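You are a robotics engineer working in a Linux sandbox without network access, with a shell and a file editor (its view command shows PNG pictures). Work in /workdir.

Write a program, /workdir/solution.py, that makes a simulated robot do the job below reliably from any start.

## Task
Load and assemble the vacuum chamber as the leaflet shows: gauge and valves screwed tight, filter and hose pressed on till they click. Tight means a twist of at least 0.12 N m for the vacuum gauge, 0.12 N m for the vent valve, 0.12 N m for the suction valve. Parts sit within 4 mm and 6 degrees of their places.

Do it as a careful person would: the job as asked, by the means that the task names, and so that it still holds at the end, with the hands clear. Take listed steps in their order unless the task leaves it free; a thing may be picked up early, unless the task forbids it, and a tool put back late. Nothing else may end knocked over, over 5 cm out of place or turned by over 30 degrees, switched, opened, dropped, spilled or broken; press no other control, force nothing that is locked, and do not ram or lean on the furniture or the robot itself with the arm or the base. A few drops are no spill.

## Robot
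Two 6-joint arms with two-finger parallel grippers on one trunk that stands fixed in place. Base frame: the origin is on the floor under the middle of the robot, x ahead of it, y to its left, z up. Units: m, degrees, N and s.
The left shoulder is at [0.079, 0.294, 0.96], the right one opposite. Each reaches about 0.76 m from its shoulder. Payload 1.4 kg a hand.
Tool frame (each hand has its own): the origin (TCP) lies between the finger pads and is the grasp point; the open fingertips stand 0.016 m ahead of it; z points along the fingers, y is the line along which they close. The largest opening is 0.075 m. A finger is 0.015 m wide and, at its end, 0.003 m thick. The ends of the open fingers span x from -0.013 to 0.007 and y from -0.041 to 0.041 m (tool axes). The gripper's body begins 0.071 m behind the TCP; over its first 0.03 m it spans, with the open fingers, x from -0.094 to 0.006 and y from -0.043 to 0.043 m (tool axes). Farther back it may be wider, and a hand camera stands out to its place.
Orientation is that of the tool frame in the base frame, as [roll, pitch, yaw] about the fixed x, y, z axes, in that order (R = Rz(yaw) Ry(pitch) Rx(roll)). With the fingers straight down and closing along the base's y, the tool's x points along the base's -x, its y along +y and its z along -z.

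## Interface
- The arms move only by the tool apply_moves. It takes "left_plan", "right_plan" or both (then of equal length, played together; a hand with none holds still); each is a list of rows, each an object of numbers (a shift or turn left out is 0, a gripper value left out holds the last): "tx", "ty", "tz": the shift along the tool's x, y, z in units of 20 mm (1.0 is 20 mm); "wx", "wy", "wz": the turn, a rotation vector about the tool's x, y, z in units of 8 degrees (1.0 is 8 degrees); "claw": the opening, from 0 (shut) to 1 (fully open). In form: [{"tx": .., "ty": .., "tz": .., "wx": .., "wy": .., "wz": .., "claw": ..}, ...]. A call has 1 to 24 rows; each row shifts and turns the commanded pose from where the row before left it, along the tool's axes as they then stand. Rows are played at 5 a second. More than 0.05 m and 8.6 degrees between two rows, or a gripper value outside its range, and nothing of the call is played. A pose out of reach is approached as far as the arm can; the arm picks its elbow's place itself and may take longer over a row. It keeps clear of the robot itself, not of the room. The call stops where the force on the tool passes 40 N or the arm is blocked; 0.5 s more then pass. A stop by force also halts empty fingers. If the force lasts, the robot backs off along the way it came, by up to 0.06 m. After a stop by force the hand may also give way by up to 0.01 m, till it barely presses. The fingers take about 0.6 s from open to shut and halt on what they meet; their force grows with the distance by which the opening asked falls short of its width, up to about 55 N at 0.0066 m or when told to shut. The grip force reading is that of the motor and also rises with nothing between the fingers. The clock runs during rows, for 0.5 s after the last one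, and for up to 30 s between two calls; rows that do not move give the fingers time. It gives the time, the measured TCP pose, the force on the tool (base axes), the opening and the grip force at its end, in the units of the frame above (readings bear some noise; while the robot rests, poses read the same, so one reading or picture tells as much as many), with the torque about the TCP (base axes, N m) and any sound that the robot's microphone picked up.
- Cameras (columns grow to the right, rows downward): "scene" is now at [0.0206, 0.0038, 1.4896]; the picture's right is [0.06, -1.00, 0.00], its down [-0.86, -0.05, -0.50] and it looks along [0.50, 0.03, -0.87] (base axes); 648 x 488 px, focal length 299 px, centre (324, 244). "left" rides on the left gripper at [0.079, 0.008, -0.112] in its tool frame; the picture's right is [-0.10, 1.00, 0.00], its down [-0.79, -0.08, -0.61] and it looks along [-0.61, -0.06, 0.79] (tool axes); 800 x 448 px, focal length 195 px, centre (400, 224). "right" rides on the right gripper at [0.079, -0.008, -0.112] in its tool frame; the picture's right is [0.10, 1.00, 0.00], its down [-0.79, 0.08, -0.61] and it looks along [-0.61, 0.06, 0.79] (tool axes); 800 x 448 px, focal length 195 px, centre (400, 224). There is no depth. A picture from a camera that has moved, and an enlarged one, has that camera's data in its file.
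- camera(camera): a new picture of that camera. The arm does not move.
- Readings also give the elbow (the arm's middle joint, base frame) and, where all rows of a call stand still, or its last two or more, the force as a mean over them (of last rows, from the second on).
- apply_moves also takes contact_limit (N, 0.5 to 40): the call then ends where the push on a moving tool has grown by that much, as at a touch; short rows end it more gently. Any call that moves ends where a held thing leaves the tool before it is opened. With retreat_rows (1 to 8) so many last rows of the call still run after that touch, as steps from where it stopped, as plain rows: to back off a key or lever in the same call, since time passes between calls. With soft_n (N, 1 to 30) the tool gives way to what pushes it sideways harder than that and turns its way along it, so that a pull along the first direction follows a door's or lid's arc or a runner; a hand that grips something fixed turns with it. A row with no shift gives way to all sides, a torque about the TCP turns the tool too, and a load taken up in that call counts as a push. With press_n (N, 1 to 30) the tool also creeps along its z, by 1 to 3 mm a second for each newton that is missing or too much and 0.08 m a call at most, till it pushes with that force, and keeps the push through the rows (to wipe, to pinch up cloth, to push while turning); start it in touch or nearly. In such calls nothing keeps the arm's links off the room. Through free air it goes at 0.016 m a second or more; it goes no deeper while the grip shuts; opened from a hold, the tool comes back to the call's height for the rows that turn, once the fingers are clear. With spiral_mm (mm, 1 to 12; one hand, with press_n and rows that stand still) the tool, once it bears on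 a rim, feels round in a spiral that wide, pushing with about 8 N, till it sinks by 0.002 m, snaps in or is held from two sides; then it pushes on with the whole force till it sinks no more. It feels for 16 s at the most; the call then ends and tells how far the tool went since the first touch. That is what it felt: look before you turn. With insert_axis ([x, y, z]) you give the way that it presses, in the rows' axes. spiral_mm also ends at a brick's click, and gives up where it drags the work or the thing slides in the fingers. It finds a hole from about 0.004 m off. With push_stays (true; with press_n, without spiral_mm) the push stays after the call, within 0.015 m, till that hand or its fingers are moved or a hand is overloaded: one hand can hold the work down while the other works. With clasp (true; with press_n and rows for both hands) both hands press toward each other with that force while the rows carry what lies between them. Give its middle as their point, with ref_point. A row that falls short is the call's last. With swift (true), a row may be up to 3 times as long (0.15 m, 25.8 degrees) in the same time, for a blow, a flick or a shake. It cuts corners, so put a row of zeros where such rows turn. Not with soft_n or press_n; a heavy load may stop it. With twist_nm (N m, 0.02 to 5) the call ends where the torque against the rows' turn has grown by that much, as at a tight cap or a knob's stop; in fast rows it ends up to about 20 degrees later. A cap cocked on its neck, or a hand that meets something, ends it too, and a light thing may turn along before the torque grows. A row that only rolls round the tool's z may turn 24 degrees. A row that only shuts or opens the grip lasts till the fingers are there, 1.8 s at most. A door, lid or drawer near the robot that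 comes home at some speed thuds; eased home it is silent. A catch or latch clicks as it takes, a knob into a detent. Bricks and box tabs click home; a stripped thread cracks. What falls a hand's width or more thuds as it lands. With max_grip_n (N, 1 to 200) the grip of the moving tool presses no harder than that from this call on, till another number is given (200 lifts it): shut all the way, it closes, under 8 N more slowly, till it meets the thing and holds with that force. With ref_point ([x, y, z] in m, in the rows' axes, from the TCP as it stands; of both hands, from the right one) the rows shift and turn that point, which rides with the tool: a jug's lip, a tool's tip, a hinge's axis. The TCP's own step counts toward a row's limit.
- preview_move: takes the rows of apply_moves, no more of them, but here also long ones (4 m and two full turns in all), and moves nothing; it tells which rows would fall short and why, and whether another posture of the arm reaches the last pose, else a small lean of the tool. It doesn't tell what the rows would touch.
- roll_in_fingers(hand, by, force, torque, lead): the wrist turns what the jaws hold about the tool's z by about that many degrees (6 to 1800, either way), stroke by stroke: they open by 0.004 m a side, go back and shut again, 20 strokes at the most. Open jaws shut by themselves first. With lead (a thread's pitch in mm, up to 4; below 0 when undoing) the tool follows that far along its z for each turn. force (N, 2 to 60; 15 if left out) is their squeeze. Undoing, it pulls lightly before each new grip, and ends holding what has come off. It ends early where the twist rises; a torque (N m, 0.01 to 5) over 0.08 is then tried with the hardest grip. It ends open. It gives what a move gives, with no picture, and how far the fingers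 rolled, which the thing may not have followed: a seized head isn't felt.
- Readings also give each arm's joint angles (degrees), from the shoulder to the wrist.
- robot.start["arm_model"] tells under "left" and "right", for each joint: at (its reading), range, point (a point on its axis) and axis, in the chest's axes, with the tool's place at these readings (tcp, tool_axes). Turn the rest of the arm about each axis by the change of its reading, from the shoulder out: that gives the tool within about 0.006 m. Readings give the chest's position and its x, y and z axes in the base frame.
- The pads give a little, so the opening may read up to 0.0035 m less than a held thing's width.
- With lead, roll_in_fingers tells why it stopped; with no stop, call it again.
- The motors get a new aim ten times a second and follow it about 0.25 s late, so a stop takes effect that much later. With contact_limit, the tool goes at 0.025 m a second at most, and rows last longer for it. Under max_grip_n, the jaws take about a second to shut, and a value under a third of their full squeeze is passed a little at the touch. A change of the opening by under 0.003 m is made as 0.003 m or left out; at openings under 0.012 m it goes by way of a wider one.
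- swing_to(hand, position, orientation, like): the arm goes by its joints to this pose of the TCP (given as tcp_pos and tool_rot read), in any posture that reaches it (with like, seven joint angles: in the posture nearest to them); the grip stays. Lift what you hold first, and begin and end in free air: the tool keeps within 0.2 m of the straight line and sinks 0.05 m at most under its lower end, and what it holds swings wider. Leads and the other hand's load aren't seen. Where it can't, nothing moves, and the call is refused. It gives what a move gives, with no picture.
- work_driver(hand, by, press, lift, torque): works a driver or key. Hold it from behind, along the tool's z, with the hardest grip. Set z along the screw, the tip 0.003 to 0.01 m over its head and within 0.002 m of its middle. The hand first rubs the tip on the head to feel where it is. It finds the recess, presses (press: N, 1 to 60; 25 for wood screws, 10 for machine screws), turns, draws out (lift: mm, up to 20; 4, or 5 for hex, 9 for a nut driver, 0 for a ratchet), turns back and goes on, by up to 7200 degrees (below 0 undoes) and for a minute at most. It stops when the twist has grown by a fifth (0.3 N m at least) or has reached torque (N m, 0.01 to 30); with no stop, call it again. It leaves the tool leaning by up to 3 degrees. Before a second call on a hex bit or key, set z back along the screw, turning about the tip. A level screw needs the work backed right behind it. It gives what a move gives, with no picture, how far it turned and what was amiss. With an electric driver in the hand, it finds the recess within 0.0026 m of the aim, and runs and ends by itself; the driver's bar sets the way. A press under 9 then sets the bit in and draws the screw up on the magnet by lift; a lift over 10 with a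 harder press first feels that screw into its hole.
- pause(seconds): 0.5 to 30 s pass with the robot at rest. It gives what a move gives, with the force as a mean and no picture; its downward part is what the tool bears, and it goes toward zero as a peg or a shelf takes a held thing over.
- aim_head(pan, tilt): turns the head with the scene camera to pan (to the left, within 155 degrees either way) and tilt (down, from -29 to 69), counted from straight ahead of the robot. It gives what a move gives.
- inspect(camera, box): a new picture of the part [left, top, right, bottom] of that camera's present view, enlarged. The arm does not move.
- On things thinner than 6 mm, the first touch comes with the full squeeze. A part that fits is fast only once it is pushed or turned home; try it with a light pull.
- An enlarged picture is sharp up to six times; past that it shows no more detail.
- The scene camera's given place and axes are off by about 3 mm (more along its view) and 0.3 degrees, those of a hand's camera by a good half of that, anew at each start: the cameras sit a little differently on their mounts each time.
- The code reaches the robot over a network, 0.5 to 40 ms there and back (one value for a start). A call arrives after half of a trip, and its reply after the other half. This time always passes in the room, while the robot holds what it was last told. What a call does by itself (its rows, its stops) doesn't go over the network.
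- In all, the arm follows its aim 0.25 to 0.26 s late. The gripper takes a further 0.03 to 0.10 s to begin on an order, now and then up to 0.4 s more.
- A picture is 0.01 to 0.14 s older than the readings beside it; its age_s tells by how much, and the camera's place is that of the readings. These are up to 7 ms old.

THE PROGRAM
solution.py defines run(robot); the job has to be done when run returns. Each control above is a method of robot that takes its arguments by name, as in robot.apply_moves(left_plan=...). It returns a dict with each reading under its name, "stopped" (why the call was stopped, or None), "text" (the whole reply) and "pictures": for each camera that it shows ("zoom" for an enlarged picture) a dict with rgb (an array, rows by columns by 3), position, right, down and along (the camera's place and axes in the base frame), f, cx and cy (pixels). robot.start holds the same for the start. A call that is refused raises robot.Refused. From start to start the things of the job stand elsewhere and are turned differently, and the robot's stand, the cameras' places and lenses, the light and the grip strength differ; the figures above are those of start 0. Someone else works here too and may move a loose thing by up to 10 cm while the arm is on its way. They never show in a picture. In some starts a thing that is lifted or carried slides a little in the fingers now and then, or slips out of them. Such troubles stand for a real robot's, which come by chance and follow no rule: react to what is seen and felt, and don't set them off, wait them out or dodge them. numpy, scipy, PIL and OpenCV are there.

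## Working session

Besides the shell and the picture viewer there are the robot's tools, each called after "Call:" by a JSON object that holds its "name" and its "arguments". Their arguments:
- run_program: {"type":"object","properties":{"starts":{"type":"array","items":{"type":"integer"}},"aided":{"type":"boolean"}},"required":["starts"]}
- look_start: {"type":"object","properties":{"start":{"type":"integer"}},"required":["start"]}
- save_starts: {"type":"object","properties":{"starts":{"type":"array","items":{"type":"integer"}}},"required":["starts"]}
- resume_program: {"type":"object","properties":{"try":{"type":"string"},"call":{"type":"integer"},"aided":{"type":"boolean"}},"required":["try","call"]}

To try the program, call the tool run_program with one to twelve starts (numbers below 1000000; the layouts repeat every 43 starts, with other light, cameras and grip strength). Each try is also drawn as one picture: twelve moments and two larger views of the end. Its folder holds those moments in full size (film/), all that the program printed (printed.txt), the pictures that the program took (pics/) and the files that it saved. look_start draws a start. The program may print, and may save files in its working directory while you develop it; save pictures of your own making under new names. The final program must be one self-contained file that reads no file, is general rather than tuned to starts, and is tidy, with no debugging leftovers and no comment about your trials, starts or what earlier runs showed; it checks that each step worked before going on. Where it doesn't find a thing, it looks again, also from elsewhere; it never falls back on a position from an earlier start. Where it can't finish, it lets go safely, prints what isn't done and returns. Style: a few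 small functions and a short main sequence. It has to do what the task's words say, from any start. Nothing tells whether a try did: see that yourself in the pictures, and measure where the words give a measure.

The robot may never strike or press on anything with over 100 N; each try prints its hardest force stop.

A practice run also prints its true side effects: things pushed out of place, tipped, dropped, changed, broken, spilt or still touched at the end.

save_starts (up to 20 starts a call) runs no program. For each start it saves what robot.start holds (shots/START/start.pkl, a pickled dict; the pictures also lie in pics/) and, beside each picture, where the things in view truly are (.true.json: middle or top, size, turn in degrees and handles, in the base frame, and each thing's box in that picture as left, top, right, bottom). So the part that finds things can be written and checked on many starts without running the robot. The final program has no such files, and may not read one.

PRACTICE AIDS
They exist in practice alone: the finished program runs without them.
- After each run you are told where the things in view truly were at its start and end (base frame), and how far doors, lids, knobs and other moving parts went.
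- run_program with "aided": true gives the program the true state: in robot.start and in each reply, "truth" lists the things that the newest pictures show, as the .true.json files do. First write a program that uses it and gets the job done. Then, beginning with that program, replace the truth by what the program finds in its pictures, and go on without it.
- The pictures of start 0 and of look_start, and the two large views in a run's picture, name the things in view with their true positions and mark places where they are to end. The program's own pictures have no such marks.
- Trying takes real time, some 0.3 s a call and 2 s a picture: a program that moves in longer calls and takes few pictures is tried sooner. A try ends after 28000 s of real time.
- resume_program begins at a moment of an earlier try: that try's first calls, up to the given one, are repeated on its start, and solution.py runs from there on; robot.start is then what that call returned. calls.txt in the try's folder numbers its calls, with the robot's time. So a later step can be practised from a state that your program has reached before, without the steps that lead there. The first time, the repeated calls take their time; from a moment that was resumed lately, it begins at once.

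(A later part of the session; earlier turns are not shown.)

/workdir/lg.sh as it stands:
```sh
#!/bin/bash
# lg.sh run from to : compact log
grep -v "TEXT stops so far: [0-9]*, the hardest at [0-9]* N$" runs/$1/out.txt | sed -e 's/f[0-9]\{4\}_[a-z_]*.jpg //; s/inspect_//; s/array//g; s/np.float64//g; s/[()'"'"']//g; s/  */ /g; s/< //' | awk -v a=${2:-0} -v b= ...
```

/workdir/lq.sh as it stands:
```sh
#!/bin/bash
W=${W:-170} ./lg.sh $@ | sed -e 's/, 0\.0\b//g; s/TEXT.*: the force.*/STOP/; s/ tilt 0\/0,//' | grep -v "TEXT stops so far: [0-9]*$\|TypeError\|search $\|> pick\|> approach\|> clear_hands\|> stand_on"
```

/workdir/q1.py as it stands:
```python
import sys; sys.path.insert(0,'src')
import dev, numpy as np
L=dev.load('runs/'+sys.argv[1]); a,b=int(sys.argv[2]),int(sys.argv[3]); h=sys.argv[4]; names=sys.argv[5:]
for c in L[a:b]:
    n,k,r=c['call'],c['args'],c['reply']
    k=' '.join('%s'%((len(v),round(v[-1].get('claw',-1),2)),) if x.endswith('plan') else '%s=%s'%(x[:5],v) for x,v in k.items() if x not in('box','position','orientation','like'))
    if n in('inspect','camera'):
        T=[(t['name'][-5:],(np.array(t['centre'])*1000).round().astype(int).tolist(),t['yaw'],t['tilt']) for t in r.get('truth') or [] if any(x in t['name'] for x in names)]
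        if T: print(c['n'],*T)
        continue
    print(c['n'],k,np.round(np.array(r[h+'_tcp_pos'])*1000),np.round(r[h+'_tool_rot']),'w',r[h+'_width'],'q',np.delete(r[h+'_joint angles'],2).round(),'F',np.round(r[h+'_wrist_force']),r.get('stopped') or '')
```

```bash
cd /workdir && for s in 14 20; do echo "== $s"; W=200 ./lq.sh 040_start$s 30 1100 | grep -v "STATE\|line_up\|home_in\|wind\|chamber\|load " | cut -c1-175 | awk '/DONE filter/{f=1} f' | head -75; done
```

```text
== 14
[735 1423s] DONE filter cpu 319
[737 1428s] part left coupler [0.73], [ 2.7 2.3 -1.4] tilt 90/90
[739 1433s] part left coupler [0.72], [ 2.5 1.2 -0.9] tilt 90/90
[739 1433s] approach coupler left [531. 182. 758.] pitch 30 yaw -45 cost 2.3 open 46 hold [-0.5 -7.8 11. ] -> left [352. 171. 903.] pitch -60 yaw 81
[748 1446s] place left lid foot [ -2. 2.6 107.4] true [ -1.6 2. 107.1]
[754 1457s] place left lid foot [-1.2 -0.1 87.8] true [-1.4 -0.2 87.2]
[759 1465s] place left lid foot [ 0.3 -0.6 88.5] true [-0.3 -1.1 88.2]
[765 1472s] place left lid foot [-0.5 0.2 65.4] true [-0.4 -0.1 65.2]
[765 1472s] > push_home left
[766 1474s] press 0 off [0.2 0.1 2.7] deg 0.2 F [-1.1, 0.4, 2.4] w 20.7 None
[767 1475s] press 3 off [ 0.1 -0. 1.8] deg 0.5 F [-1.0, 0.4, 5.3] w 20.7 None
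[768 1476s] press 7 off [-0.4 0.5 -0.1] deg 0.8 F [2.3, 2.6, 9.6] w 20.7 None
[769 1477s] > let_go left
[772 1480s] TEXT heard: thud
[774 1484s] > press_down coupler lid
[781 1504s] > push_home left
[782 1505s] press 0 off [-0.6 -0.3 -1. ] deg 0.1 F [1.2, -0.3, 1.1] w 0.0 None
[783 1506s] press 3 off [-1. 1. -1.] deg 0.3 F [-0.2, 0.3, 0.4] w 0.0 None
[784 1507s] press 7 off [ -3.7 1.5 -10.9] deg 2.0 F [-1.4, 0.6, -0.6] w 0.0 None
[786 1509s] TROUBLE in press_down the coupler has left its nipple
[786 1509s] MISHAP the coupler has left its nipple do_stage/attempt/attempt/press_on/press_down
[796 1512s] survey pump ? leaf 11 pot 4 hold 4 coup 5
[796 1512s] TROUBLE in approach no hand can take the coupler toward its place
[796 1512s] > shift_aside coupler
[796 1512s] > move_roughly
[797 1541s] STOP
[798 1541s] TROUBLE in move_roughly the left arm was stopped: stopped in row 17 left hand: the force on the tool passed its limit at 40 N the readings are from after the stop;
[798 1541s] TROUBLE in shift_aside the left arm was stopped: stopped in row 17 left hand: the force on the tool passed its limit at 40 N the readings are from after the stop; 
[798 1541s] MISHAP the left arm was stopped: stopped in row 17 left hand: the force on the tool passed its limit at 40 N the readings are from after the stop; the commanded po
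[798 1541s] > let_go left
[811 1549s] survey pump ? leaf 11 pot 4 hold 4 coup 5
[811 1549s] TROUBLE in approach no hand can take the coupler toward its place
[811 1549s] > shift_aside coupler
[811 1549s] > move_roughly
[815 1585s] STOP
[817 1587s] STOP
[822 1600s] > let_go left
[825 1604s] MISHAP no hand can take the coupler toward its place do_stage/attempt/attempt/press_on/bring/fetch/approach
[825 1604s] > let_go left
[838 1611s] survey pump ? leaf 11 pot 4 hold 4 coup 6
[840 1632s] part left coupler [0.79], [ 5.8 -1.4 -1.3] tilt 89/90
[842 1637s] part left coupler [0.75], [ 5.8 0.3 -1.1] tilt 89/90
[842 1637s] approach coupler left [447. 249. 758.] pitch 29 yaw -74 cost 2.3 open 46 hold [-0.7 -7.8 11. ] -> left [352. 170. 901.] pitch -60 yaw 80
[851 1650s] place left lid foot [ -4.3 1. 105. ] true [ -3.6 0. 103.1]
[856 1658s] place left lid foot [-0.6 1. 86.4] true [-0.6 0.3 86.2]
[860 1662s] place left lid foot [-0. -0.7 88.6] true [-0.4 -1.7 88.2]
[866 1669s] place left lid foot [-0.5 0. 66.6] true [-0.5 -0.8 66.2]
[866 1669s] > push_home left
[867 1671s] press 0 off [ 0.3 -0.3 3.5] deg 0.3 F [-2.5, 0.9, 2.1] w 20.7 None
[868 1672s] press 3 off [-0.2 0.1 1.9] deg 0.3 F [1.4, 1.2, 5.8] w 20.7 None
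[869 1673s] press 7 off [-0.4 0.5 0.8] deg 0.2 F [0.1, -1.1, 10.0] w 20.7 None
[870 1673s] > let_go left
[875 1681s] > press_down coupler lid
[883 1704s] > push_home left
[884 1706s] press 0 off [-0.2 0.5 1.4] deg 0.1 F [-0.4, -0.5, 1.4] w 0.0 None
[885 1706s] press 3 off [ -4.3 3.5 -10.1] deg 2.0 F [1.9, -1.4, 1.4] w 0.0 None
[887 1709s] TROUBLE in press_down the coupler has left its nipple
[887 1709s] MISHAP the coupler has left its nipple do_stage/attempt/attempt/press_on/press_down
[897 1712s] search coupler 0.59 [3.3 1.1 0.5] tilt 92/90
[897 1712s] survey pump ? leaf 11 pot 5 hold 4 coup 3
[899 1744s] part left coupler [0.82], [ 2.1 -0. -3.5] tilt 89/90
[902 1756s] part left coupler [0.81], [ 2.6 1.6 -3.7] tilt 89/90
[902 1756s] approach coupler left [327. 151. 858.] pitch -15 yaw 40 cost 2.4 open 57 hold [-0.9 -9. 16.4] -> left [549. 216. 762.] pitch 5 yaw 70
[906 1761s] > lay_down left
[910 1771s] > let_go left
[923 1778s] survey pump ? leaf 11 pot 5 hold 4 coup 3
[925 1803s] part left coupler [0.76], [-0.1 3.4 -0.8] tilt 90/90
[928 1811s] part left coupler [0.79], [-0.5 4.6 -0.5] tilt 90/90
[928 1811s] approach coupler left [557. 218. 759.] pitch 30 yaw -16 cost 2.3 open 46 hold [-0.5 -7.8 11. ] -> left [350. 169. 903.] pitch -60 yaw 83
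[937 1822s] place left lid foot [ -1.3 1. 104.4] true [ -1. 0.2 104.1]
[945 1841s] place left lid foot [-1.2 1.7 89.2] true [-2.1 2. 89.2]
[951 1853s] place left lid foot [ 0.7 0.3 90. ] true [ 0.1 0.1 90.2]
[957 1860s] place left lid foot [-0.8 0.1 65.7] true [-0.8 -0.2 65.2]
[957 1860s] > push_home left
[958 1862s] press 0 off [ 0.1 -0.2 2.7] deg 0.3 F [-0.6, 1.5, 2.7] w 20.7 None
== 20
[703 1337s] DONE filter cpu 322
[707 1350s] TROUBLE in part the coupler is not where it was
[707 1350s] part left coupler [0.03], [-29.9 -17.2 89. ] tilt 81/111
[707 1350s] TROUBLE in approach the coupler is not where it was
[707 1350s] MISHAP the coupler is not where it was do_stage/attempt/attempt/press_on/bring/fetch/approach/part
[707 1350s] > let_go left
[720 1360s] search coupler 0.54 [172.7 -87.3 89.7] tilt 89/111
[720 1360s] survey pump ? leaf 15 pot 6 hold 7 coup 193
[722 1395s] TROUBLE in part the coupler is not where it was
[722 1395s] part right coupler [0.08], [172.7 -87.3 89.7] tilt 89/111
[722 1395s] TROUBLE in approach the coupler is not where it was
[722 1395s] MISHAP the coupler is not where it was do_stage/attempt/attempt/press_on/bring/fetch/approach/part
[722 1395s] > let_go right
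[735 1406s] search coupler 0.30 [ 0.1 4.4 -9.9] tilt 94/111
[735 1406s] survey pump ? leaf 15 pot 6 hold 7 coup 4
[735 1406s] > look_from left
[743 1430s] search coupler 0.30 [ 0.1 4.4 -9.9] tilt 94/111
[743 1430s] > look_from right
[753 1441s] search coupler 0.30 [ 0.1 4.4 -9.9] tilt 94/111
[753 1441s] > look_from left
[764 1451s] search coupler 0.30 [ 0.1 4.4 -9.9] tilt 94/111
[764 1451s] > look_from right
[775 1464s] search coupler 0.30 [ 0.1 4.4 -9.9] tilt 94/111
[775 1464s] > look_from left
[788 1476s] search coupler 0.30 [ 0.1 4.4 -9.9] tilt 94/111
[788 1476s] > look_from right
[802 1491s] search coupler 0.30 [ 0.1 4.4 -9.9] tilt 94/111
[802 1491s] TROUBLE in approach no hand can take the coupler toward its place
[802 1491s] > shift_aside coupler
[802 1491s] TROUBLE in shift_aside no hand can get at the coupler
[802 1491s] MISHAP no hand can get at the coupler do_stage/attempt/attempt/shift_aside
[812 1509s] search coupler 0.31 [ 3.9 2.7 -9.6] tilt 95/111
[812 1509s] survey pump ? leaf 15 pot 6 hold 7 coup 4
[812 1509s] > look_from left
[821 1535s] search coupler 0.31 [ 3.9 2.7 -9.6] tilt 95/111
[821 1535s] > look_from right
[831 1546s] search coupler 0.54 [281. -26.3 -9.6] tilt 102/111
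[833 1562s] TROUBLE in part the coupler is not where it was
[833 1562s] part right coupler [0.07], [281. -26.3 -9.6] tilt 102/111
[833 1562s] TROUBLE in approach the coupler is not where it was
[833 1562s] MISHAP the coupler is not where it was do_stage/attempt/attempt/press_on/bring/fetch/approach/part
[833 1562s] > let_go right
[847 1574s] search coupler 0.30 [ 6. 2.2 -10.6] tilt 95/111
[847 1574s] survey pump ? leaf 15 pot 6 hold 7 coup 6
[847 1574s] > look_from left
[856 1599s] search coupler 0.30 [ 6. 2.2 -10.6] tilt 95/111
[856 1599s] > look_from right
[866 1610s] search coupler 0.33 [280.6 -27.2 -9.8] tilt 102/111
[866 1610s] > look_from left
[877 1620s] search coupler 0.33 [280.6 -27.2 -9.8] tilt 102/111
[877 1620s] > look_from right
[888 1633s] search coupler 0.33 [280.6 -27.2 -9.8] tilt 102/111
[888 1633s] > look_from left
[901 1645s] search coupler 0.45 [239.1 -64.8 -10.5] tilt 99/111
[905 1669s] TROUBLE in part the coupler is not where it was
[905 1669s] part right coupler [0.01], [239.1 -64.8 -10.5] tilt 99/111
[905 1669s] TROUBLE in approach the coupler is not where it was
[905 1669s] MISHAP the coupler is not where it was do_stage/attempt/attempt/press_on/bring/fetch/approach/part
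[905 1669s] > let_go right
[919 1684s] search coupler 0.31 [ 5.9 1.9 -10.5] tilt 94/111
[919 1684s] survey pump ? leaf 15 pot 6 hold 7 coup 6
[919 1684s] > look_from left
[927 1708s] search coupler 0.31 [ 5.9 1.9 -10.5] tilt 94/111
[927 1708s] > look_from right
[937 1719s] search coupler 0.31 [ 5.9 1.9 -10.5] tilt 94/111
[937 1719s] > look_from left
[948 1729s] search coupler 0.31 [ 5.9 1.9 -10.5] tilt 94/111
[948 1729s] > look_from right
[959 1742s] search coupler 0.31 [ 5.9 1.9 -10.5] tilt 94/111
[959 1742s] > look_from left
[972 1755s] search coupler 0.31 [ 5.9 1.9 -10.5] tilt 94/111
[972 1755s] > look_from right
[986 1769s] search coupler 0.32 [ 3.9 32.9 -13.6] tilt 100/111
[986 1769s] TROUBLE in approach no hand can take the coupler toward its place
[986 1769s] > shift_aside coupler
```

```bash
cd /workdir && python q1.py 040_start2 462 463 right gauge;  python q1.py 040_start2 476 483 right gauge; python q1.py 040_start2 509 510 right gauge; grep -h "robot's body" runs/*/out.txt | wc -l;  grep -l "robot's body" runs/*/out.txt; W=200 ./lq.sh 040_start0 640 780 | cut -c1-170 | grep -v "STATE\|wind" | head -40;  W=200 ./lq.sh 040_start5 1 121 | cut -c1-170 | grep "survey\|MISH\|DONE\|search"
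```

```text
462 (24, 0.96) [ 308. -277.  846.] [-160.   46.  162.] w 0.0716 q [ 29.  -4. 149.  17. 137.  47.] F [0. 1. 2.] 
476 (15, 0.96) [ 306. -281.  834.] [-159.   45.  162.] w 0.0716 q [ 28.  -1. 150.  14. 136.  47.] F [1. 1. 0.] 
477 ('gauge', [316, -290, 760], -112.0, 68)
478 (15, -1) [ 306. -279.  820.] [-156.   45.  164.] w 0.0716 q [ 29.   4. 150.  11. 138.  48.] F [ 0. -0.  1.] 
479 (15, -1) [ 308. -276.  821.] [-158.   46.  163.] w 0.0716 q [ 30.   3. 151.  10. 138.  49.] F [-1. -1.  1.] 
480 (15, -1) [ 308. -278.  832.] [-159.   47.  163.] w 0.0716 q [ 29.  -0. 151.  12. 138.  48.] F [-1.  1.  2.] 
481 (15, -1) [ 308. -278.  832.] [-159.   47.  163.] w 0.0716 q [ 29.  -0. 151.  12. 138.  48.] F [-1.  0.  1.] 
482 hand=right [ 308. -277.  832.] [-159.   47.  163.] w 0.0716 q [ 29.  -0. 151.  12. 138.  48.] F [-1.  0.  1.] 
509 (15, 0.96) [ 305. -285.  834.] [-159.   44.  162.] w 0.0716 q [ 27.  -1. 150.  15. 136.  47.] F [ 1. -0. -1.] 
15
runs/032_start14/out.txt
runs/038_start3/out.txt
runs/038_start31/out.txt
runs/040_start14/out.txt
runs/040_start2/out.txt
[640 1181s] STOP
[662 1202s] TROUBLE in chamber the lid is not where it was
[662 1202s] chamber left lid [0.07, 0.3, 0.04], [-1.3 3.8 24.3] yaw -95.7/-84.0, None
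[662 1202s] TROUBLE in tighten the lid is not where it was
[662 1202s] MISHAP the lid is not where it was do_stage/attempt/attempt/screw_on/tighten/chamber
[662 1202s] > let_go left
[676 1212s] search filter 0.39 [-6.4 -9.7 6. ] tilt 127/92
[676 1212s] survey pump ? leaf 15 pot 8 hold 7 filt 11 coup 11
[676 1212s] > tighten vent valve lid
[676 1212s] best_stroke vent valve right [415. -44. 879.] pitch 5 yaw 151, 180
[678 1237s] chamber right lid [0.71, 0.11, 0.1, 0.24], [-4.5 -6.8 22. ] yaw -83.9/-84.0, None
[683 1250s] chamber right lid [0.61, 0.3, 0.24], [-1.4 -3.9 22. ] yaw -83.6/-84.0, None
[693 1269s] chamber right lid [0.62, 0.34, 0.2], [-1.5 -4.4 21.5] yaw -83.4/-84.0, None
[700 1284s] chamber right lid [0.64, 0.37, 0.17], [-1.9 -4. 21.7] yaw -83.2/-84.0, None
[742 1321s] chamber right lid [0.65, 0.28, 0.17], [-1.4 -5.1 22.3] yaw -83.4/-84.0, None
[755 1335s] chamber right lid [0.7, 0.15, 0.09, 0.24], [-3.1 -7.4 21.6] yaw -84.6/-85.0, None
[756 1335s] sits right vent valve lid True, [0.25], [-2.7 -6.8 1. ] [0. , 0.2, 0. ]
[757 1335s] > true_up lid
[757 1335s] > take_hold lid
[762 1359s] part left lid [0.66], [-1.7 -8. 23.7] tilt 1/0
[765 1371s] part left lid [0.63], [-1.3 -7.5 24.7] tilt 1/0
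[765 1371s] home_in True
[765 1371s] approach ? ValueErrormatmul: Input operand 0 does not have enough dim
[769 1377s] load left [0.56], [-1.6 -7.3 23.1] tilt 1/0, w 24.4
[772 1379s] load left [0.58], [-2.3 -7.4 23.8] tilt 1/0, w 24.4
[772 1379s] > let_go left
[776 1383s] chamber left lid [0.59, 0.03], [-2.3 -6.4 23.8] yaw -93.3/-94.0, None
[776 1383s] DONE vent valve cpu 340
[776 1383s] > look_from left
[12 8s] survey carr 3 gask 3 pump ? leaf 17 firs 3 seco 3 lid 5 pot 5 hold 4 gaug 6 suct 5 vent 6 filt 6 coup 8
[54 128s] DONE carrier cpu 44
[85 204s] DONE first cup cpu 68
[111 277s] DONE second cup cpu 100
[121 282s] survey gask 3 pump ? leaf 17 lid 5 pot 5 hold 4 gaug 6 suct 5 vent 6 filt 6 coup 8
```

```bash
cd /workdir && wc -l src/*.py && cat src/k_main.py src/j_steps.py
```

```text
   196 src/a_base.py
   196 src/c_shapes.py
   174 src/d_fit.py
    56 src/dev.py
    99 src/e_parts.py
   164 src/f_arm.py
   307 src/g_plan.py
   370 src/h_find.py
   315 src/i_job.py
   384 src/j_steps.py
    85 src/k_main.py
  2346 total
# ---------------------------------------------------------------- the job

STAGES = [(load_carrier, ['carrier']), (load_cup, ['first cup', 'second cup']), (draw_pot_off, SCREWED + PRESSED), (bring_forward, [*SCREWED, 'filter']),
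          (fit_gasket, ['gasket']), (bring_forward, ['coupler']), (close_lid, ['lid']), (screw_on, SCREWED), (press_on, PRESSED)]
PATIENCE_S = 2400


def put_back(bench, arm):
    """Sets the part in the hand down on a free spot or where it came from; with no way there, on what is under it."""
    with suppress(Trouble):
        arm.rise(0.03)
        origin = [(arm.load.origin, 0)]
        move = best_move(bench, as_held(arm), stopovers(bench, arm.load, origin))
        travel(bench, arm, arm.raised((move[1] if move else arm.load.origin) @ inv(arm.held), 0.035))
    if arm.load:
        drop = carry(arm.tool @ arm.held, arm.load.corners)[:, 2].min() - TABLE + 0.003
        depths = takewhile(lambda depth: joint_room(arm.posture(shifted(arm.tool, -depth * UP))) > 0, np.arange(0, drop + 0.004, 0.004))
        arm.line(shifted(arm.tool, -max(depths, default=0) * UP), 0.004, contact_limit=8)


def clear_hands(bench):
    """Puts down what a hand still holds, unless it is on its place, and takes the hands away."""
    for arm in bench.arms:
        with suppress(Exception):
            if arm.load and arm.width > 0.004 and not arm.load.base:
                put_back(bench, arm)
        with suppress(Exception):
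            if arm.load or arm.tool[2, 3] < TABLE + 0.2:
                let_go(arm, 0.06)
    for arm in bench.arms:
        with suppress(Exception):
            park(bench, arm)


def attempt(bench, step, part):
    pot, lid = bench.parts['pot'], bench.parts['lid']
    look_for(bench, pot)
    if step in (screw_on, press_on) and not lid.base:
        attempt(bench, close_lid, lid)
    if step is load_cup and part.score < CLEAR:
        stand_up(bench, part)
    look_for(bench, part)
    try:
        step(bench, part)
    except OutOfReach:
        if not part.level and not part.base and not draw_pot_off(bench, part):
            shift_aside(bench, part, free_spots(bench, part, part.middle))
        raise


def do_stage(bench, step, names):
    """Does a step for each of its parts; after a mishap it looks at everything anew, and the part goes to the end of the line."""
    line, optional = list(names), step in (draw_pot_off, bring_forward)
    for _ in range(len(names) + (3 if optional else 5 + 4 * len(names))):
        try:
            attempt(bench, step, bench.parts[line[0]])
        except Exception as trouble:
            print(trouble)
            if max(arm.reply['time_s'] for arm in bench.arms) > PATIENCE_S:
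                break
            line.append(line[0])
            clear_hands(bench)
            survey(bench)
        if not (line := line[1:]):
            return
    if not optional:
        raise Trouble('too many mishaps')
    clear_hands(bench)


def run(robot):
    bench = Bench(robot)
    try:
        robot.aim_head(pan=0, tilt=60)
        survey(bench)
        for arm in bench.arms:
            calibrate(bench, arm)
        for step, names in STAGES:
            if step in (draw_pot_off, screw_on):
                survey(bench)
            do_stage(bench, step, names)
    except Exception as trouble:
        undone = [name for name, part in bench.parts.items() if part.holds and name != 'pot' and not (part.base and (part.level or part.T is None))]
        print(f'{trouble}; not done: {", ".join(undone) or "squaring the lid"}')
    clear_hands(bench)
# ---------------------------------------------------------------- the steps of the leaflet

SCREWED, PRESSED = ['gauge', 'suction valve', 'vent valve'], ['filter', 'coupler']
FULL_THREAD = 3 * 360
STEADY = 6
BESIDE_POT = 0.3
STANDING, SEATED, ON_NIPPLE, CLICKED = 25.5, 20.7, 69.5, 62.4


def under_hose(bench, middle, radius):
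    return int((np.linalg.norm(bench.hose.points[:, :2] - middle[:2], axis=1) < radius).sum())


def draw_out(bench, part):
    """Draws a flat part out from under the hose."""
    obstacles, goals = bench.obstacles(part, bench.table, bench.hose), []
    for way, distance in product(range(0, 360, 15), np.arange(0.06, 0.25, 0.03)):
        stations = [shifted(part.T, heading(way) * step) for step in np.linspace(0.02, distance, 6)]
        on_bench = bench.area.find_simplex(stations[-1][:2, 3]) >= 0
        if on_bench and min(clearance(carry(T, part.skin), 0, obstacles) for T in stations) > 0.004:
            crossed = sum(under_hose(bench, T[:3, 3], 0.09) for T in stations) * distance
            goals.append((stations[-1], crossed / 100 + under_hose(bench, stations[-1][:3, 3], 0.115) / 20 + 4 * distance))

    grasp, goal = approach(bench, part, lambda options: best_move(bench, options, goals))
    pick(bench, grasp, 0.006)
    arm = grasp.arm
    arm.line(shifted(goal, 0.006 * UP) @ inv(arm.held), 0.008)
    arm.line(shifted(goal, -0.002 * UP) @ inv(arm.held), 0.003)
    let_go(arm)


def lift_hose_off(bench, part):
    """Takes the hose by a piece beside a part, and lays it down farther off."""
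    away, end = heading(70 * np.sign(part.p[1] - bench.parts['pot'].p[1])), bench.parts['coupler']
    inmost = bench.hose.points[bench.hose.tree.query(part.p)[1]]
    piece = Part('hose', [Round('blue', (-4, 4), 4)], [], rests=(90,))
    points = [point for point in bench.hose.spaced(inmost, 0, 0.14) if length(point - part.p) > 0.1]
    for point in points if end.T is None or (end.p - part.p) @ away > 0 or length(end.p - part.p) > 0.2 else ():
        piece.T = frame(p=flat(point) + (TABLE + 0.004) * UP)
        goals = [(shifted(piece.T, away * (far - (point - part.p) @ away)), abs(far - 0.14) * 20) for far in (0.12, 0.14, 0.16)]
        if move := best_move(bench, snatches(bench, piece, piece.p, True), goals):
            return move_roughly(bench, *move, 0.05 if length(flat(inmost - part.p)) > 0.06 else 0.11)
    raise OutOfReach(f'no hand can take the hose off the {part.name}')


def lead_hose_away(bench, part):
    """Takes the hose by its end, and lays that down beyond a part, as seen from the pot."""
    coupler, pump, side = bench.parts['coupler'], bench.parts['pump'], np.sign(part.p[1] - bench.parts['pot'].p[1])
    look_for(bench, coupler)
    spots = [np.array([x, part.p[1] + side * far, TABLE]) for x in np.arange(0.3, 0.55, 0.04) for far in (0.17, 0.2, 0.23)]
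    spots = [spot for spot in spots if clearance(spot[None], 0, bench.known(coupler)) > 0.035 and (pump.T is None or length(spot - pump.p) < 0.52)]
    shift_aside(bench, coupler, [(spot, 10 * spot[0] - 10 * abs(spot[1] - part.p[1])) for spot in spots], 0.2)


def uncover(bench, part, brim, means):
    """Frees a part, but for its brim, from the hose: by this means or, if that fails or the coupler lies in the part, by leading the hose away."""
    coupler, radius = bench.parts['coupler'], part.corners[:, 0].max()
    for k in range(4):
        caught = coupler.T is not None and length(flat(coupler.middle - part.p)) < radius + 0.005
        if not caught and under_hose(bench, part.p, radius - brim) < 10:
            return
        try:
            (lead_hose_away if caught or k == 2 else means)(bench, part)
        except OutOfReach:
            lead_hose_away(bench, part)
        survey(bench)
        look_for(bench, part)


def load_carrier(bench, carrier):
    uncover(bench, carrier, 0.013, lift_hose_off)
    seat(bench, carrier, bench.parts['pot'], [(spun(at(0, 0, 6), spin), 0) for spin in (0, 180)])


def load_cup(bench, cup):
    carrier = bench.parts['carrier']
    free = [ring for ring in (at(42.1, 0, 3.8), at(-42.1, 0, 3.8))
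            if not any(part.base is carrier and gap(part.T, carrier.T @ ring)[0] < 0.03 for part in bench.known())]
    seat(bench, cup, carrier, [offset for ring in free for offset in any_turn(ring)])


def stand_up(bench, cup):
    """If a cup is seen lying on the bench, stands it up."""
    cup.T, lying = None, lying_cup(cup.name)
    search(bench, scan(bench.robot, 'scene'), [lying])
    if lying.score > 0.35:
        goals = [(frame(turn(UP, spin), spot), cost) for spot, cost in free_spots(bench, lying, lying.middle) for spin in range(0, 360, 15)]
        lay_down(bench, *fetch(bench, lying, goals))
        survey(bench)


def later_grasps(bench, part):
    """In how many ways a fitting can be taken when its turn has come and the chamber is closed."""
    closed = [Body(bench.parts['pot'].T, [Round('grey', (74, 100), 87), Round('grey', (100, 150), 72)])]
    gone = [bench.parts[name] for name in takewhile(lambda name: name != part.name, SCREWED)]
    return sum(crowding(grasp.arm, part.T @ grasp.pose, grasp.opening, closed) < np.inf for grasp in grasps(bench, part, *gone))


def access(bench, part):
    """How well the hands get at a fitting, later or else now (0 to 10)."""
    return min(10, later if (later := later_grasps(bench, part)) > 9 else max(later, len(grasps(bench, part)) / 2))


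def best_draw(bench, fittings):
    """The grasp on the pot's rim and the shift of the pot that best let the hands get at these fittings, or None."""
    def worth():
        return sum(access(bench, fitting) ** 0.5 for fitting in fittings)

    pot, others = bench.parts['pot'], bench.obstacles(*bench.chamber(), bench.table)
    options, best, most = grasps(bench, pot), None, worth()
    need = min(0.008, clearance(carry(pot.T, pot.skin), 0, others) - 0.002)
    for way in map(heading, range(90, 271, 30)):
        in_line = [grasp for grasp in options if abs(way @ unit(flat(carry(pot.T, grasp.pose[:3, 3]) - pot.p))) > 0.9]
        for distance in (0.04, 0.07, 0.1, 0.13):
            goal = shifted(pot.T, distance * way)
            if goal[0, 3] < 0.35 or clearance(carry(goal, pot.skin), 0, others) < need or not (move := best_move(bench, in_line, [(goal, 0)])):
                break
            bench.shift_chamber(distance * way)
            best, most = ((move[0], distance * way), gain) if (gain := worth() - 8 * distance) > most else (best, most)
            bench.shift_chamber(-distance * way)
    return best


def draw_pot_off(bench, part):
    """Draws the open pot by its rim, if it keeps the hands from a fitting; tells whether it has."""
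    pot, carrier = bench.parts['pot'], bench.parts['carrier']
    near = [other for other in bench.known() if not other.level and other.score > CLEAR and length(flat(other.middle - pot.p)) < BESIDE_POT]
    if part in near and not bench.parts['gasket'].base and access(bench, part) < 2.5 and (draw := best_draw(bench, near)):
        (grasp, shift), arm = draw, draw[0].arm
        hover(bench, grasp)
        inspect_chamber(bench, arm, carrier)
        arm.creep(hover_over(grasp), 0.002)
        arm.line(pot.T @ grasp.pose, 0.005, contact_limit=15)
        arm.grip(0, 40)
        before, moved, lead = arm.tool, np.zeros(3), 0.02 * unit(shift)
        for _ in range(4):
            if length(shift - moved) > 0.008:
                arm.line(shifted(before, shift + lead), 0.003)
                arm.relax()
                moved = flat(arm.tool[:3, 3] - before[:3, 3])
                lead = (lead + shift - moved) * min(1, 0.07 / length(lead + shift - moved))
        bench.shift_chamber(moved)
        let_go(arm, 0.06)
        inspect_chamber(bench, arm, carrier)
        survey(bench)
        return True


def bring_forward(bench, part):
    """Moves a fitting to a stopover while that can be done, if the closed chamber would be in the way of taking it."""
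    pot = bench.parts['pot']
    if length(flat(part.middle - pot.p)) < BESIDE_POT and later_grasps(bench, part) < 4:
        goals = [(pot.T @ at(0, 0, 83) @ offset, cost) for offset, cost in any_turn(stud_of(part, STANDING))]
        grasp, goal = approach(bench, part, lambda options: by_stopover(bench, part, options, goals))
        pick(bench, grasp)
        lay_down(bench, grasp.arm, goal)


def fit_gasket(bench, gasket):
    uncover(bench, gasket, 0.004, draw_out)
    seat(bench, gasket, bench.parts['pot'], any_turn(at(0, 0, 74.5)))


def close_lid(bench, lid):
    """Sets the lid on a shade to the left, as the screwing takes it to the right."""
    gasket, pot = bench.parts['gasket'], bench.parts['pot']
    seat(bench, lid, gasket, [(spun(at(0, 0, 8.5), bearing(pot.T[:3, 0]) - bearing(gasket.T[:3, 0]) + 1.2), 0)])


def stud_of(part, height):
    return at(*PORTS[STUDS[part.name]][:2], height)


def swing(arm, T, first, last, press=0.0, **options):
    """Turns the tool about the vertical, from so many degrees clockwise of the pose T to so many."""
    angles = np.linspace(first, last, int(abs(last - first) / 7.8) + 2)
    return arm.play(arm.aims_along([yawed(T, -a) for a in angles], press), **options)


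def stand_on(bench, arm, lid, offset):
    """Stands the fitting in the hand on its stud or nipple, with a bit of a turn to help it down; one that has missed is turned back before it is lifted."""
    part = arm.load
    for k in range(4):
        line_up(bench, arm, lid, offset)
        above = arm.raised(arm.tool, 0.012)
        arm.line(holding_at(arm, lid.T @ offset, -0.002), 0.002)
        turns = [holding_at(arm, lid.T @ offset, 0, -spin) for spin in np.linspace(0, part.swivel, 8)]
        poses = [arm.tool, *takewhile(lambda T: crowding(arm, T, arm.width, bench.obstacles(part), 2) < 1, turns)]
        arm.play(arm.aims_along(poses, 3))
        arm.relax()
        inspect_place(bench, arm, lid)
        miss = carry(inv(lid.T @ offset), part.p)
        if length(miss[:2]) < 0.007 and miss[2] < (0.0028 + 0.0003 * k if length(miss[:2]) < 0.0025 else 0.001) and angle(part.axis, UP) < 7:
            return
        arm.play(arm.aims_along([arm.tool, *poses[::-1], yawed(poses[0], 2)]))
        arm.rise(0.02)
        arm.line(above)
    raise Trouble(f'the {part.name} does not find its place on the lid')


def wind(arm, start, sweep, loose):
    """One stroke: in one go as far as the fitting is surely loose, then by steps. Gives the turn, and whether the fitting came to a stand."""
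    def gone():
        return (bearing(start[:3, 1]) - bearing(arm.tool[:3, 1]) + 30) % 360 - 30

    arm.line(start, press=STEADY)
    if loose > 10 and swing(arm, start, 0, min(loose, sweep), STEADY, twist_nm=0.45):
        arm.line(yawed(start, -gone()), press=STEADY)
    while (before := gone()) < sweep - 4:
        swing(arm, start, before, before + 5, STEADY)
        if gone() - before < 2.3:
            return gone(), True
    return gone(), False


def stands(bench, arm, part, height, slack):
    """Whether a fitting is seen on its stud, no more than slack (m) over this height."""
    lid = bench.parts['lid']
    part.T = lid.T @ stud_of(part, height)
    spin_to_fit(arm.look(part.hull), part, bench.blockers(part))
    with suppress(Trouble):
        return sits(bench, arm, part, lid, inv(lid.T) @ part.T, (0.006, slack, 7))


def tighten(bench, part, lid):
    """Screws a fitting down, stroke by stroke, till it holds against the wrist; gives the arm, whose hand is then over it."""
    def start(spin=0):
        return yawed(shifted(first, (lid.T @ stud)[:3, 3] - planned), spin)

    stud, opening = stud_of(part, 23), (part.holds[0][2] + 20) / 1000
    planned = (lid.T @ stud)[:3, 3]
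    arm, first, sweep = best_stroke(bench, part, planned)
    gone = sweep / 2
    park(bench, *(other for other in bench.arms if other is not arm))
    travel(bench, arm, arm.raised(start(-gone), 0.05), opening)
    inspect_chamber(bench, arm, lid)
    arm.creep(arm.raised(start(-gone), 0.04), 0.0015)
    arm.line(start(-gone), 0.006)
    for _ in range(6 * 360 // sweep):
        swing(arm, start(), gone, 0)
        inspect_chamber(bench, arm, lid)
        arm.nudge_to(start())
        arm.grip(0, 45)
        if arm.width < 0.015:
            part.base = None
            raise Trouble(f'the {part.name} has left its stud')
        gone, halted = wind(arm, start(), sweep, 0.86 * FULL_THREAD - part.turned)
        part.turned += gone
        arm.relax()
        arm.grip(opening)
        if halted and (part.turned > 0.8 * FULL_THREAD or gone < 5):
            swing(arm, start(), gone, sweep / 2)
            arm.rise(0.05)
            return arm
    part.base = None
    raise Trouble(f'the {part.name} does not get tight')


def true_up(bench, lid):
    """Turns the lid back by its knob if it has crept round."""
    def askew():
        return wrap(bearing(lid.T[:3, 0]) - bearing(bench.parts['pot'].T[:3, 0]))

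    if abs(askew()) > 3.2 and grasps(bench, lid):
        arm = take_hold(bench, lid)
        for _ in range(4):
            if abs(askew()) > 1.2:
                arm.line(yawed(lid.T, -askew() - 2 * np.sign(askew())) @ inv(arm.held))
                arm.relax()
                inspect_load(bench, arm)
        let_go(arm, 0.06)
        lid.T = frame(turn(UP, bearing(lid.T[:3, 0])), carry(lid.base.T, 0.0085 * UP))
        inspect_chamber(bench, arm, lid)


def on_seat(lid, part, height):
    """The pose of a fitting at this height over its port, turned as it was last seen."""
    return lid.T @ spun(stud_of(part, height), bearing((inv(lid.T) @ part.T)[:3, 0]))


def start_thread(bench, part, lid):
    arm, offset = bring(bench, part, lid, any_turn(stud_of(part, STANDING)))
    stand_on(bench, arm, lid, offset)
    part.base, part.turned = lid, 0
    let_go(arm)
    if not stands(bench, arm, part, STANDING, 0.007):
        part.base = None
        raise Trouble(f'the {part.name} is not seen on its stud')


def on_its_stud(bench, part, lid):
    """Whether a fitting stands on its stud already; to pull it off might lift the lid."""
    if length(part.middle - carry(lid.T @ stud_of(part, STANDING), part.pivot)) < 0.05:
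        with suppress(OutOfReach):
            approach(bench, part, from_above)
    miss = carry(inv(lid.T @ stud_of(part, STANDING)), part.p)
    return angle(part.axis, UP) < 15 and length(miss * [1, 1, 0.5]) < 0.012 and part.turned < 1.5 * FULL_THREAD


def screw_on(bench, part):
    lid = bench.parts['lid']
    if not part.base and not on_its_stud(bench, part, lid):
        start_thread(bench, part, lid)
    if part.T is not None:
        part.base = lid
        for _ in range(2):
            arm = tighten(bench, part, lid)
            if seated := stands(bench, arm, part, SEATED, 0.004):
                break
        if not seated and part.turned < 0.8 * FULL_THREAD:
            raise Trouble(f'the {part.name} is not down on its seat')
        part.T = on_seat(lid, part, SEATED)
        spin_to_fit(arm.look(part.hull), part, bench.blockers(part))
        lid.absorb(part)
    true_up(bench, lid)


def push_home(arm, home, most=31):
    """Bears down harder and harder with the tool at this pose, till something clicks or the tool goes astray; tells whether something was under it."""
    clicks = arm.clicks
    for press in (0, *range(3, most + 1, 4)):
        stopped = arm.line(home, 0.003, press)
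        miss = arm.tool[:3, 3] - home[:3, 3]
        if stopped or arm.clicks > clicks or length(miss) > 0.01 or gap(arm.tool, home)[1] > 6:
            break
    arm.relax()
    return miss[2] > -0.007


def press_down(bench, part, lid):
    """Presses on a fitting that stands on its nipple with the tips of shut fingers, by choice of a hand that is near; gives the arm."""
    def top():
        return carry(lid.T @ stud_of(part, CLICKED), 2 * part.pivot[2] * UP)

    def cost(arm, pose):
        T = shifted(pose, top())
        return strain(arm, T, 0.05) + crowding(arm, T, 0, bench.obstacles(part)) + gap(T, arm.tool) @ np.array([3, 0.003])

    poses = [tool_down(np.zeros(3), yaw, pitch) @ frame(p=-FINGERTIP[0]) for yaw in range(0, 360, 15) for pitch in (10, 20, 30)]
    arm, pose = min(product(bench.arms, poses), key=lambda option: cost(*option))
    park(bench, *(other for other in bench.arms if other is not arm))
    travel(bench, arm, arm.raised(shifted(pose, top()), 0.04), 0)
    clicks = arm.clicks
    for _ in range(2):
        for height in (0.025, 0.014):
            inspect_chamber(bench, arm, lid)
            arm.creep(shifted(pose, top() + height * UP), 0.0012, FINGERTIP[0])
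        met = push_home(arm, shifted(pose, top()))
        arm.rise(0.04)
        if arm.clicks > clicks:
            return arm
        if not met:
            part.base = None
            raise Trouble(f'the {part.name} has left its nipple')
    raise Trouble(f'the {part.name} does not click home')


def press_on(bench, part):
    """The filter is pressed home in the hand. The coupler is only started so, as the fingers that hold it reach down to the valve."""
    def heard():
        return sum(arm.clicks for arm in bench.arms)

    lid, before, arm = bench.parts['lid'], heard(), None
    try:
        if not part.base:
            offsets = [(offset, abs(wrap(bearing(offset[:3, 0]) - 110)) / 60 if part.spare else 0) for offset, _ in any_turn(stud_of(part, ON_NIPPLE))]
            arm, offset = bring(bench, part, lid, offsets)
            stand_on(bench, arm, lid, offset)
            if heard() == before:
                push_home(arm, holding_at(arm, lid.T @ stud_of(part, CLICKED)), 7 if part.spare else 31)
            part.base = lid
            let_go(arm, 0.06)
        if not part.clicked and heard() == before:
            arm = press_down(bench, part, lid)
    finally:
        if heard() > before:
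            part.base, part.clicked = lid, True
    if arm:
        part.T = on_seat(lid, part, CLICKED)
        inspect_chamber(bench, arm, lid)
    if part.T is not None:
        part.T = on_seat(lid, part, CLICKED)
        lid.absorb(part)
    true_up(bench, lid)
```

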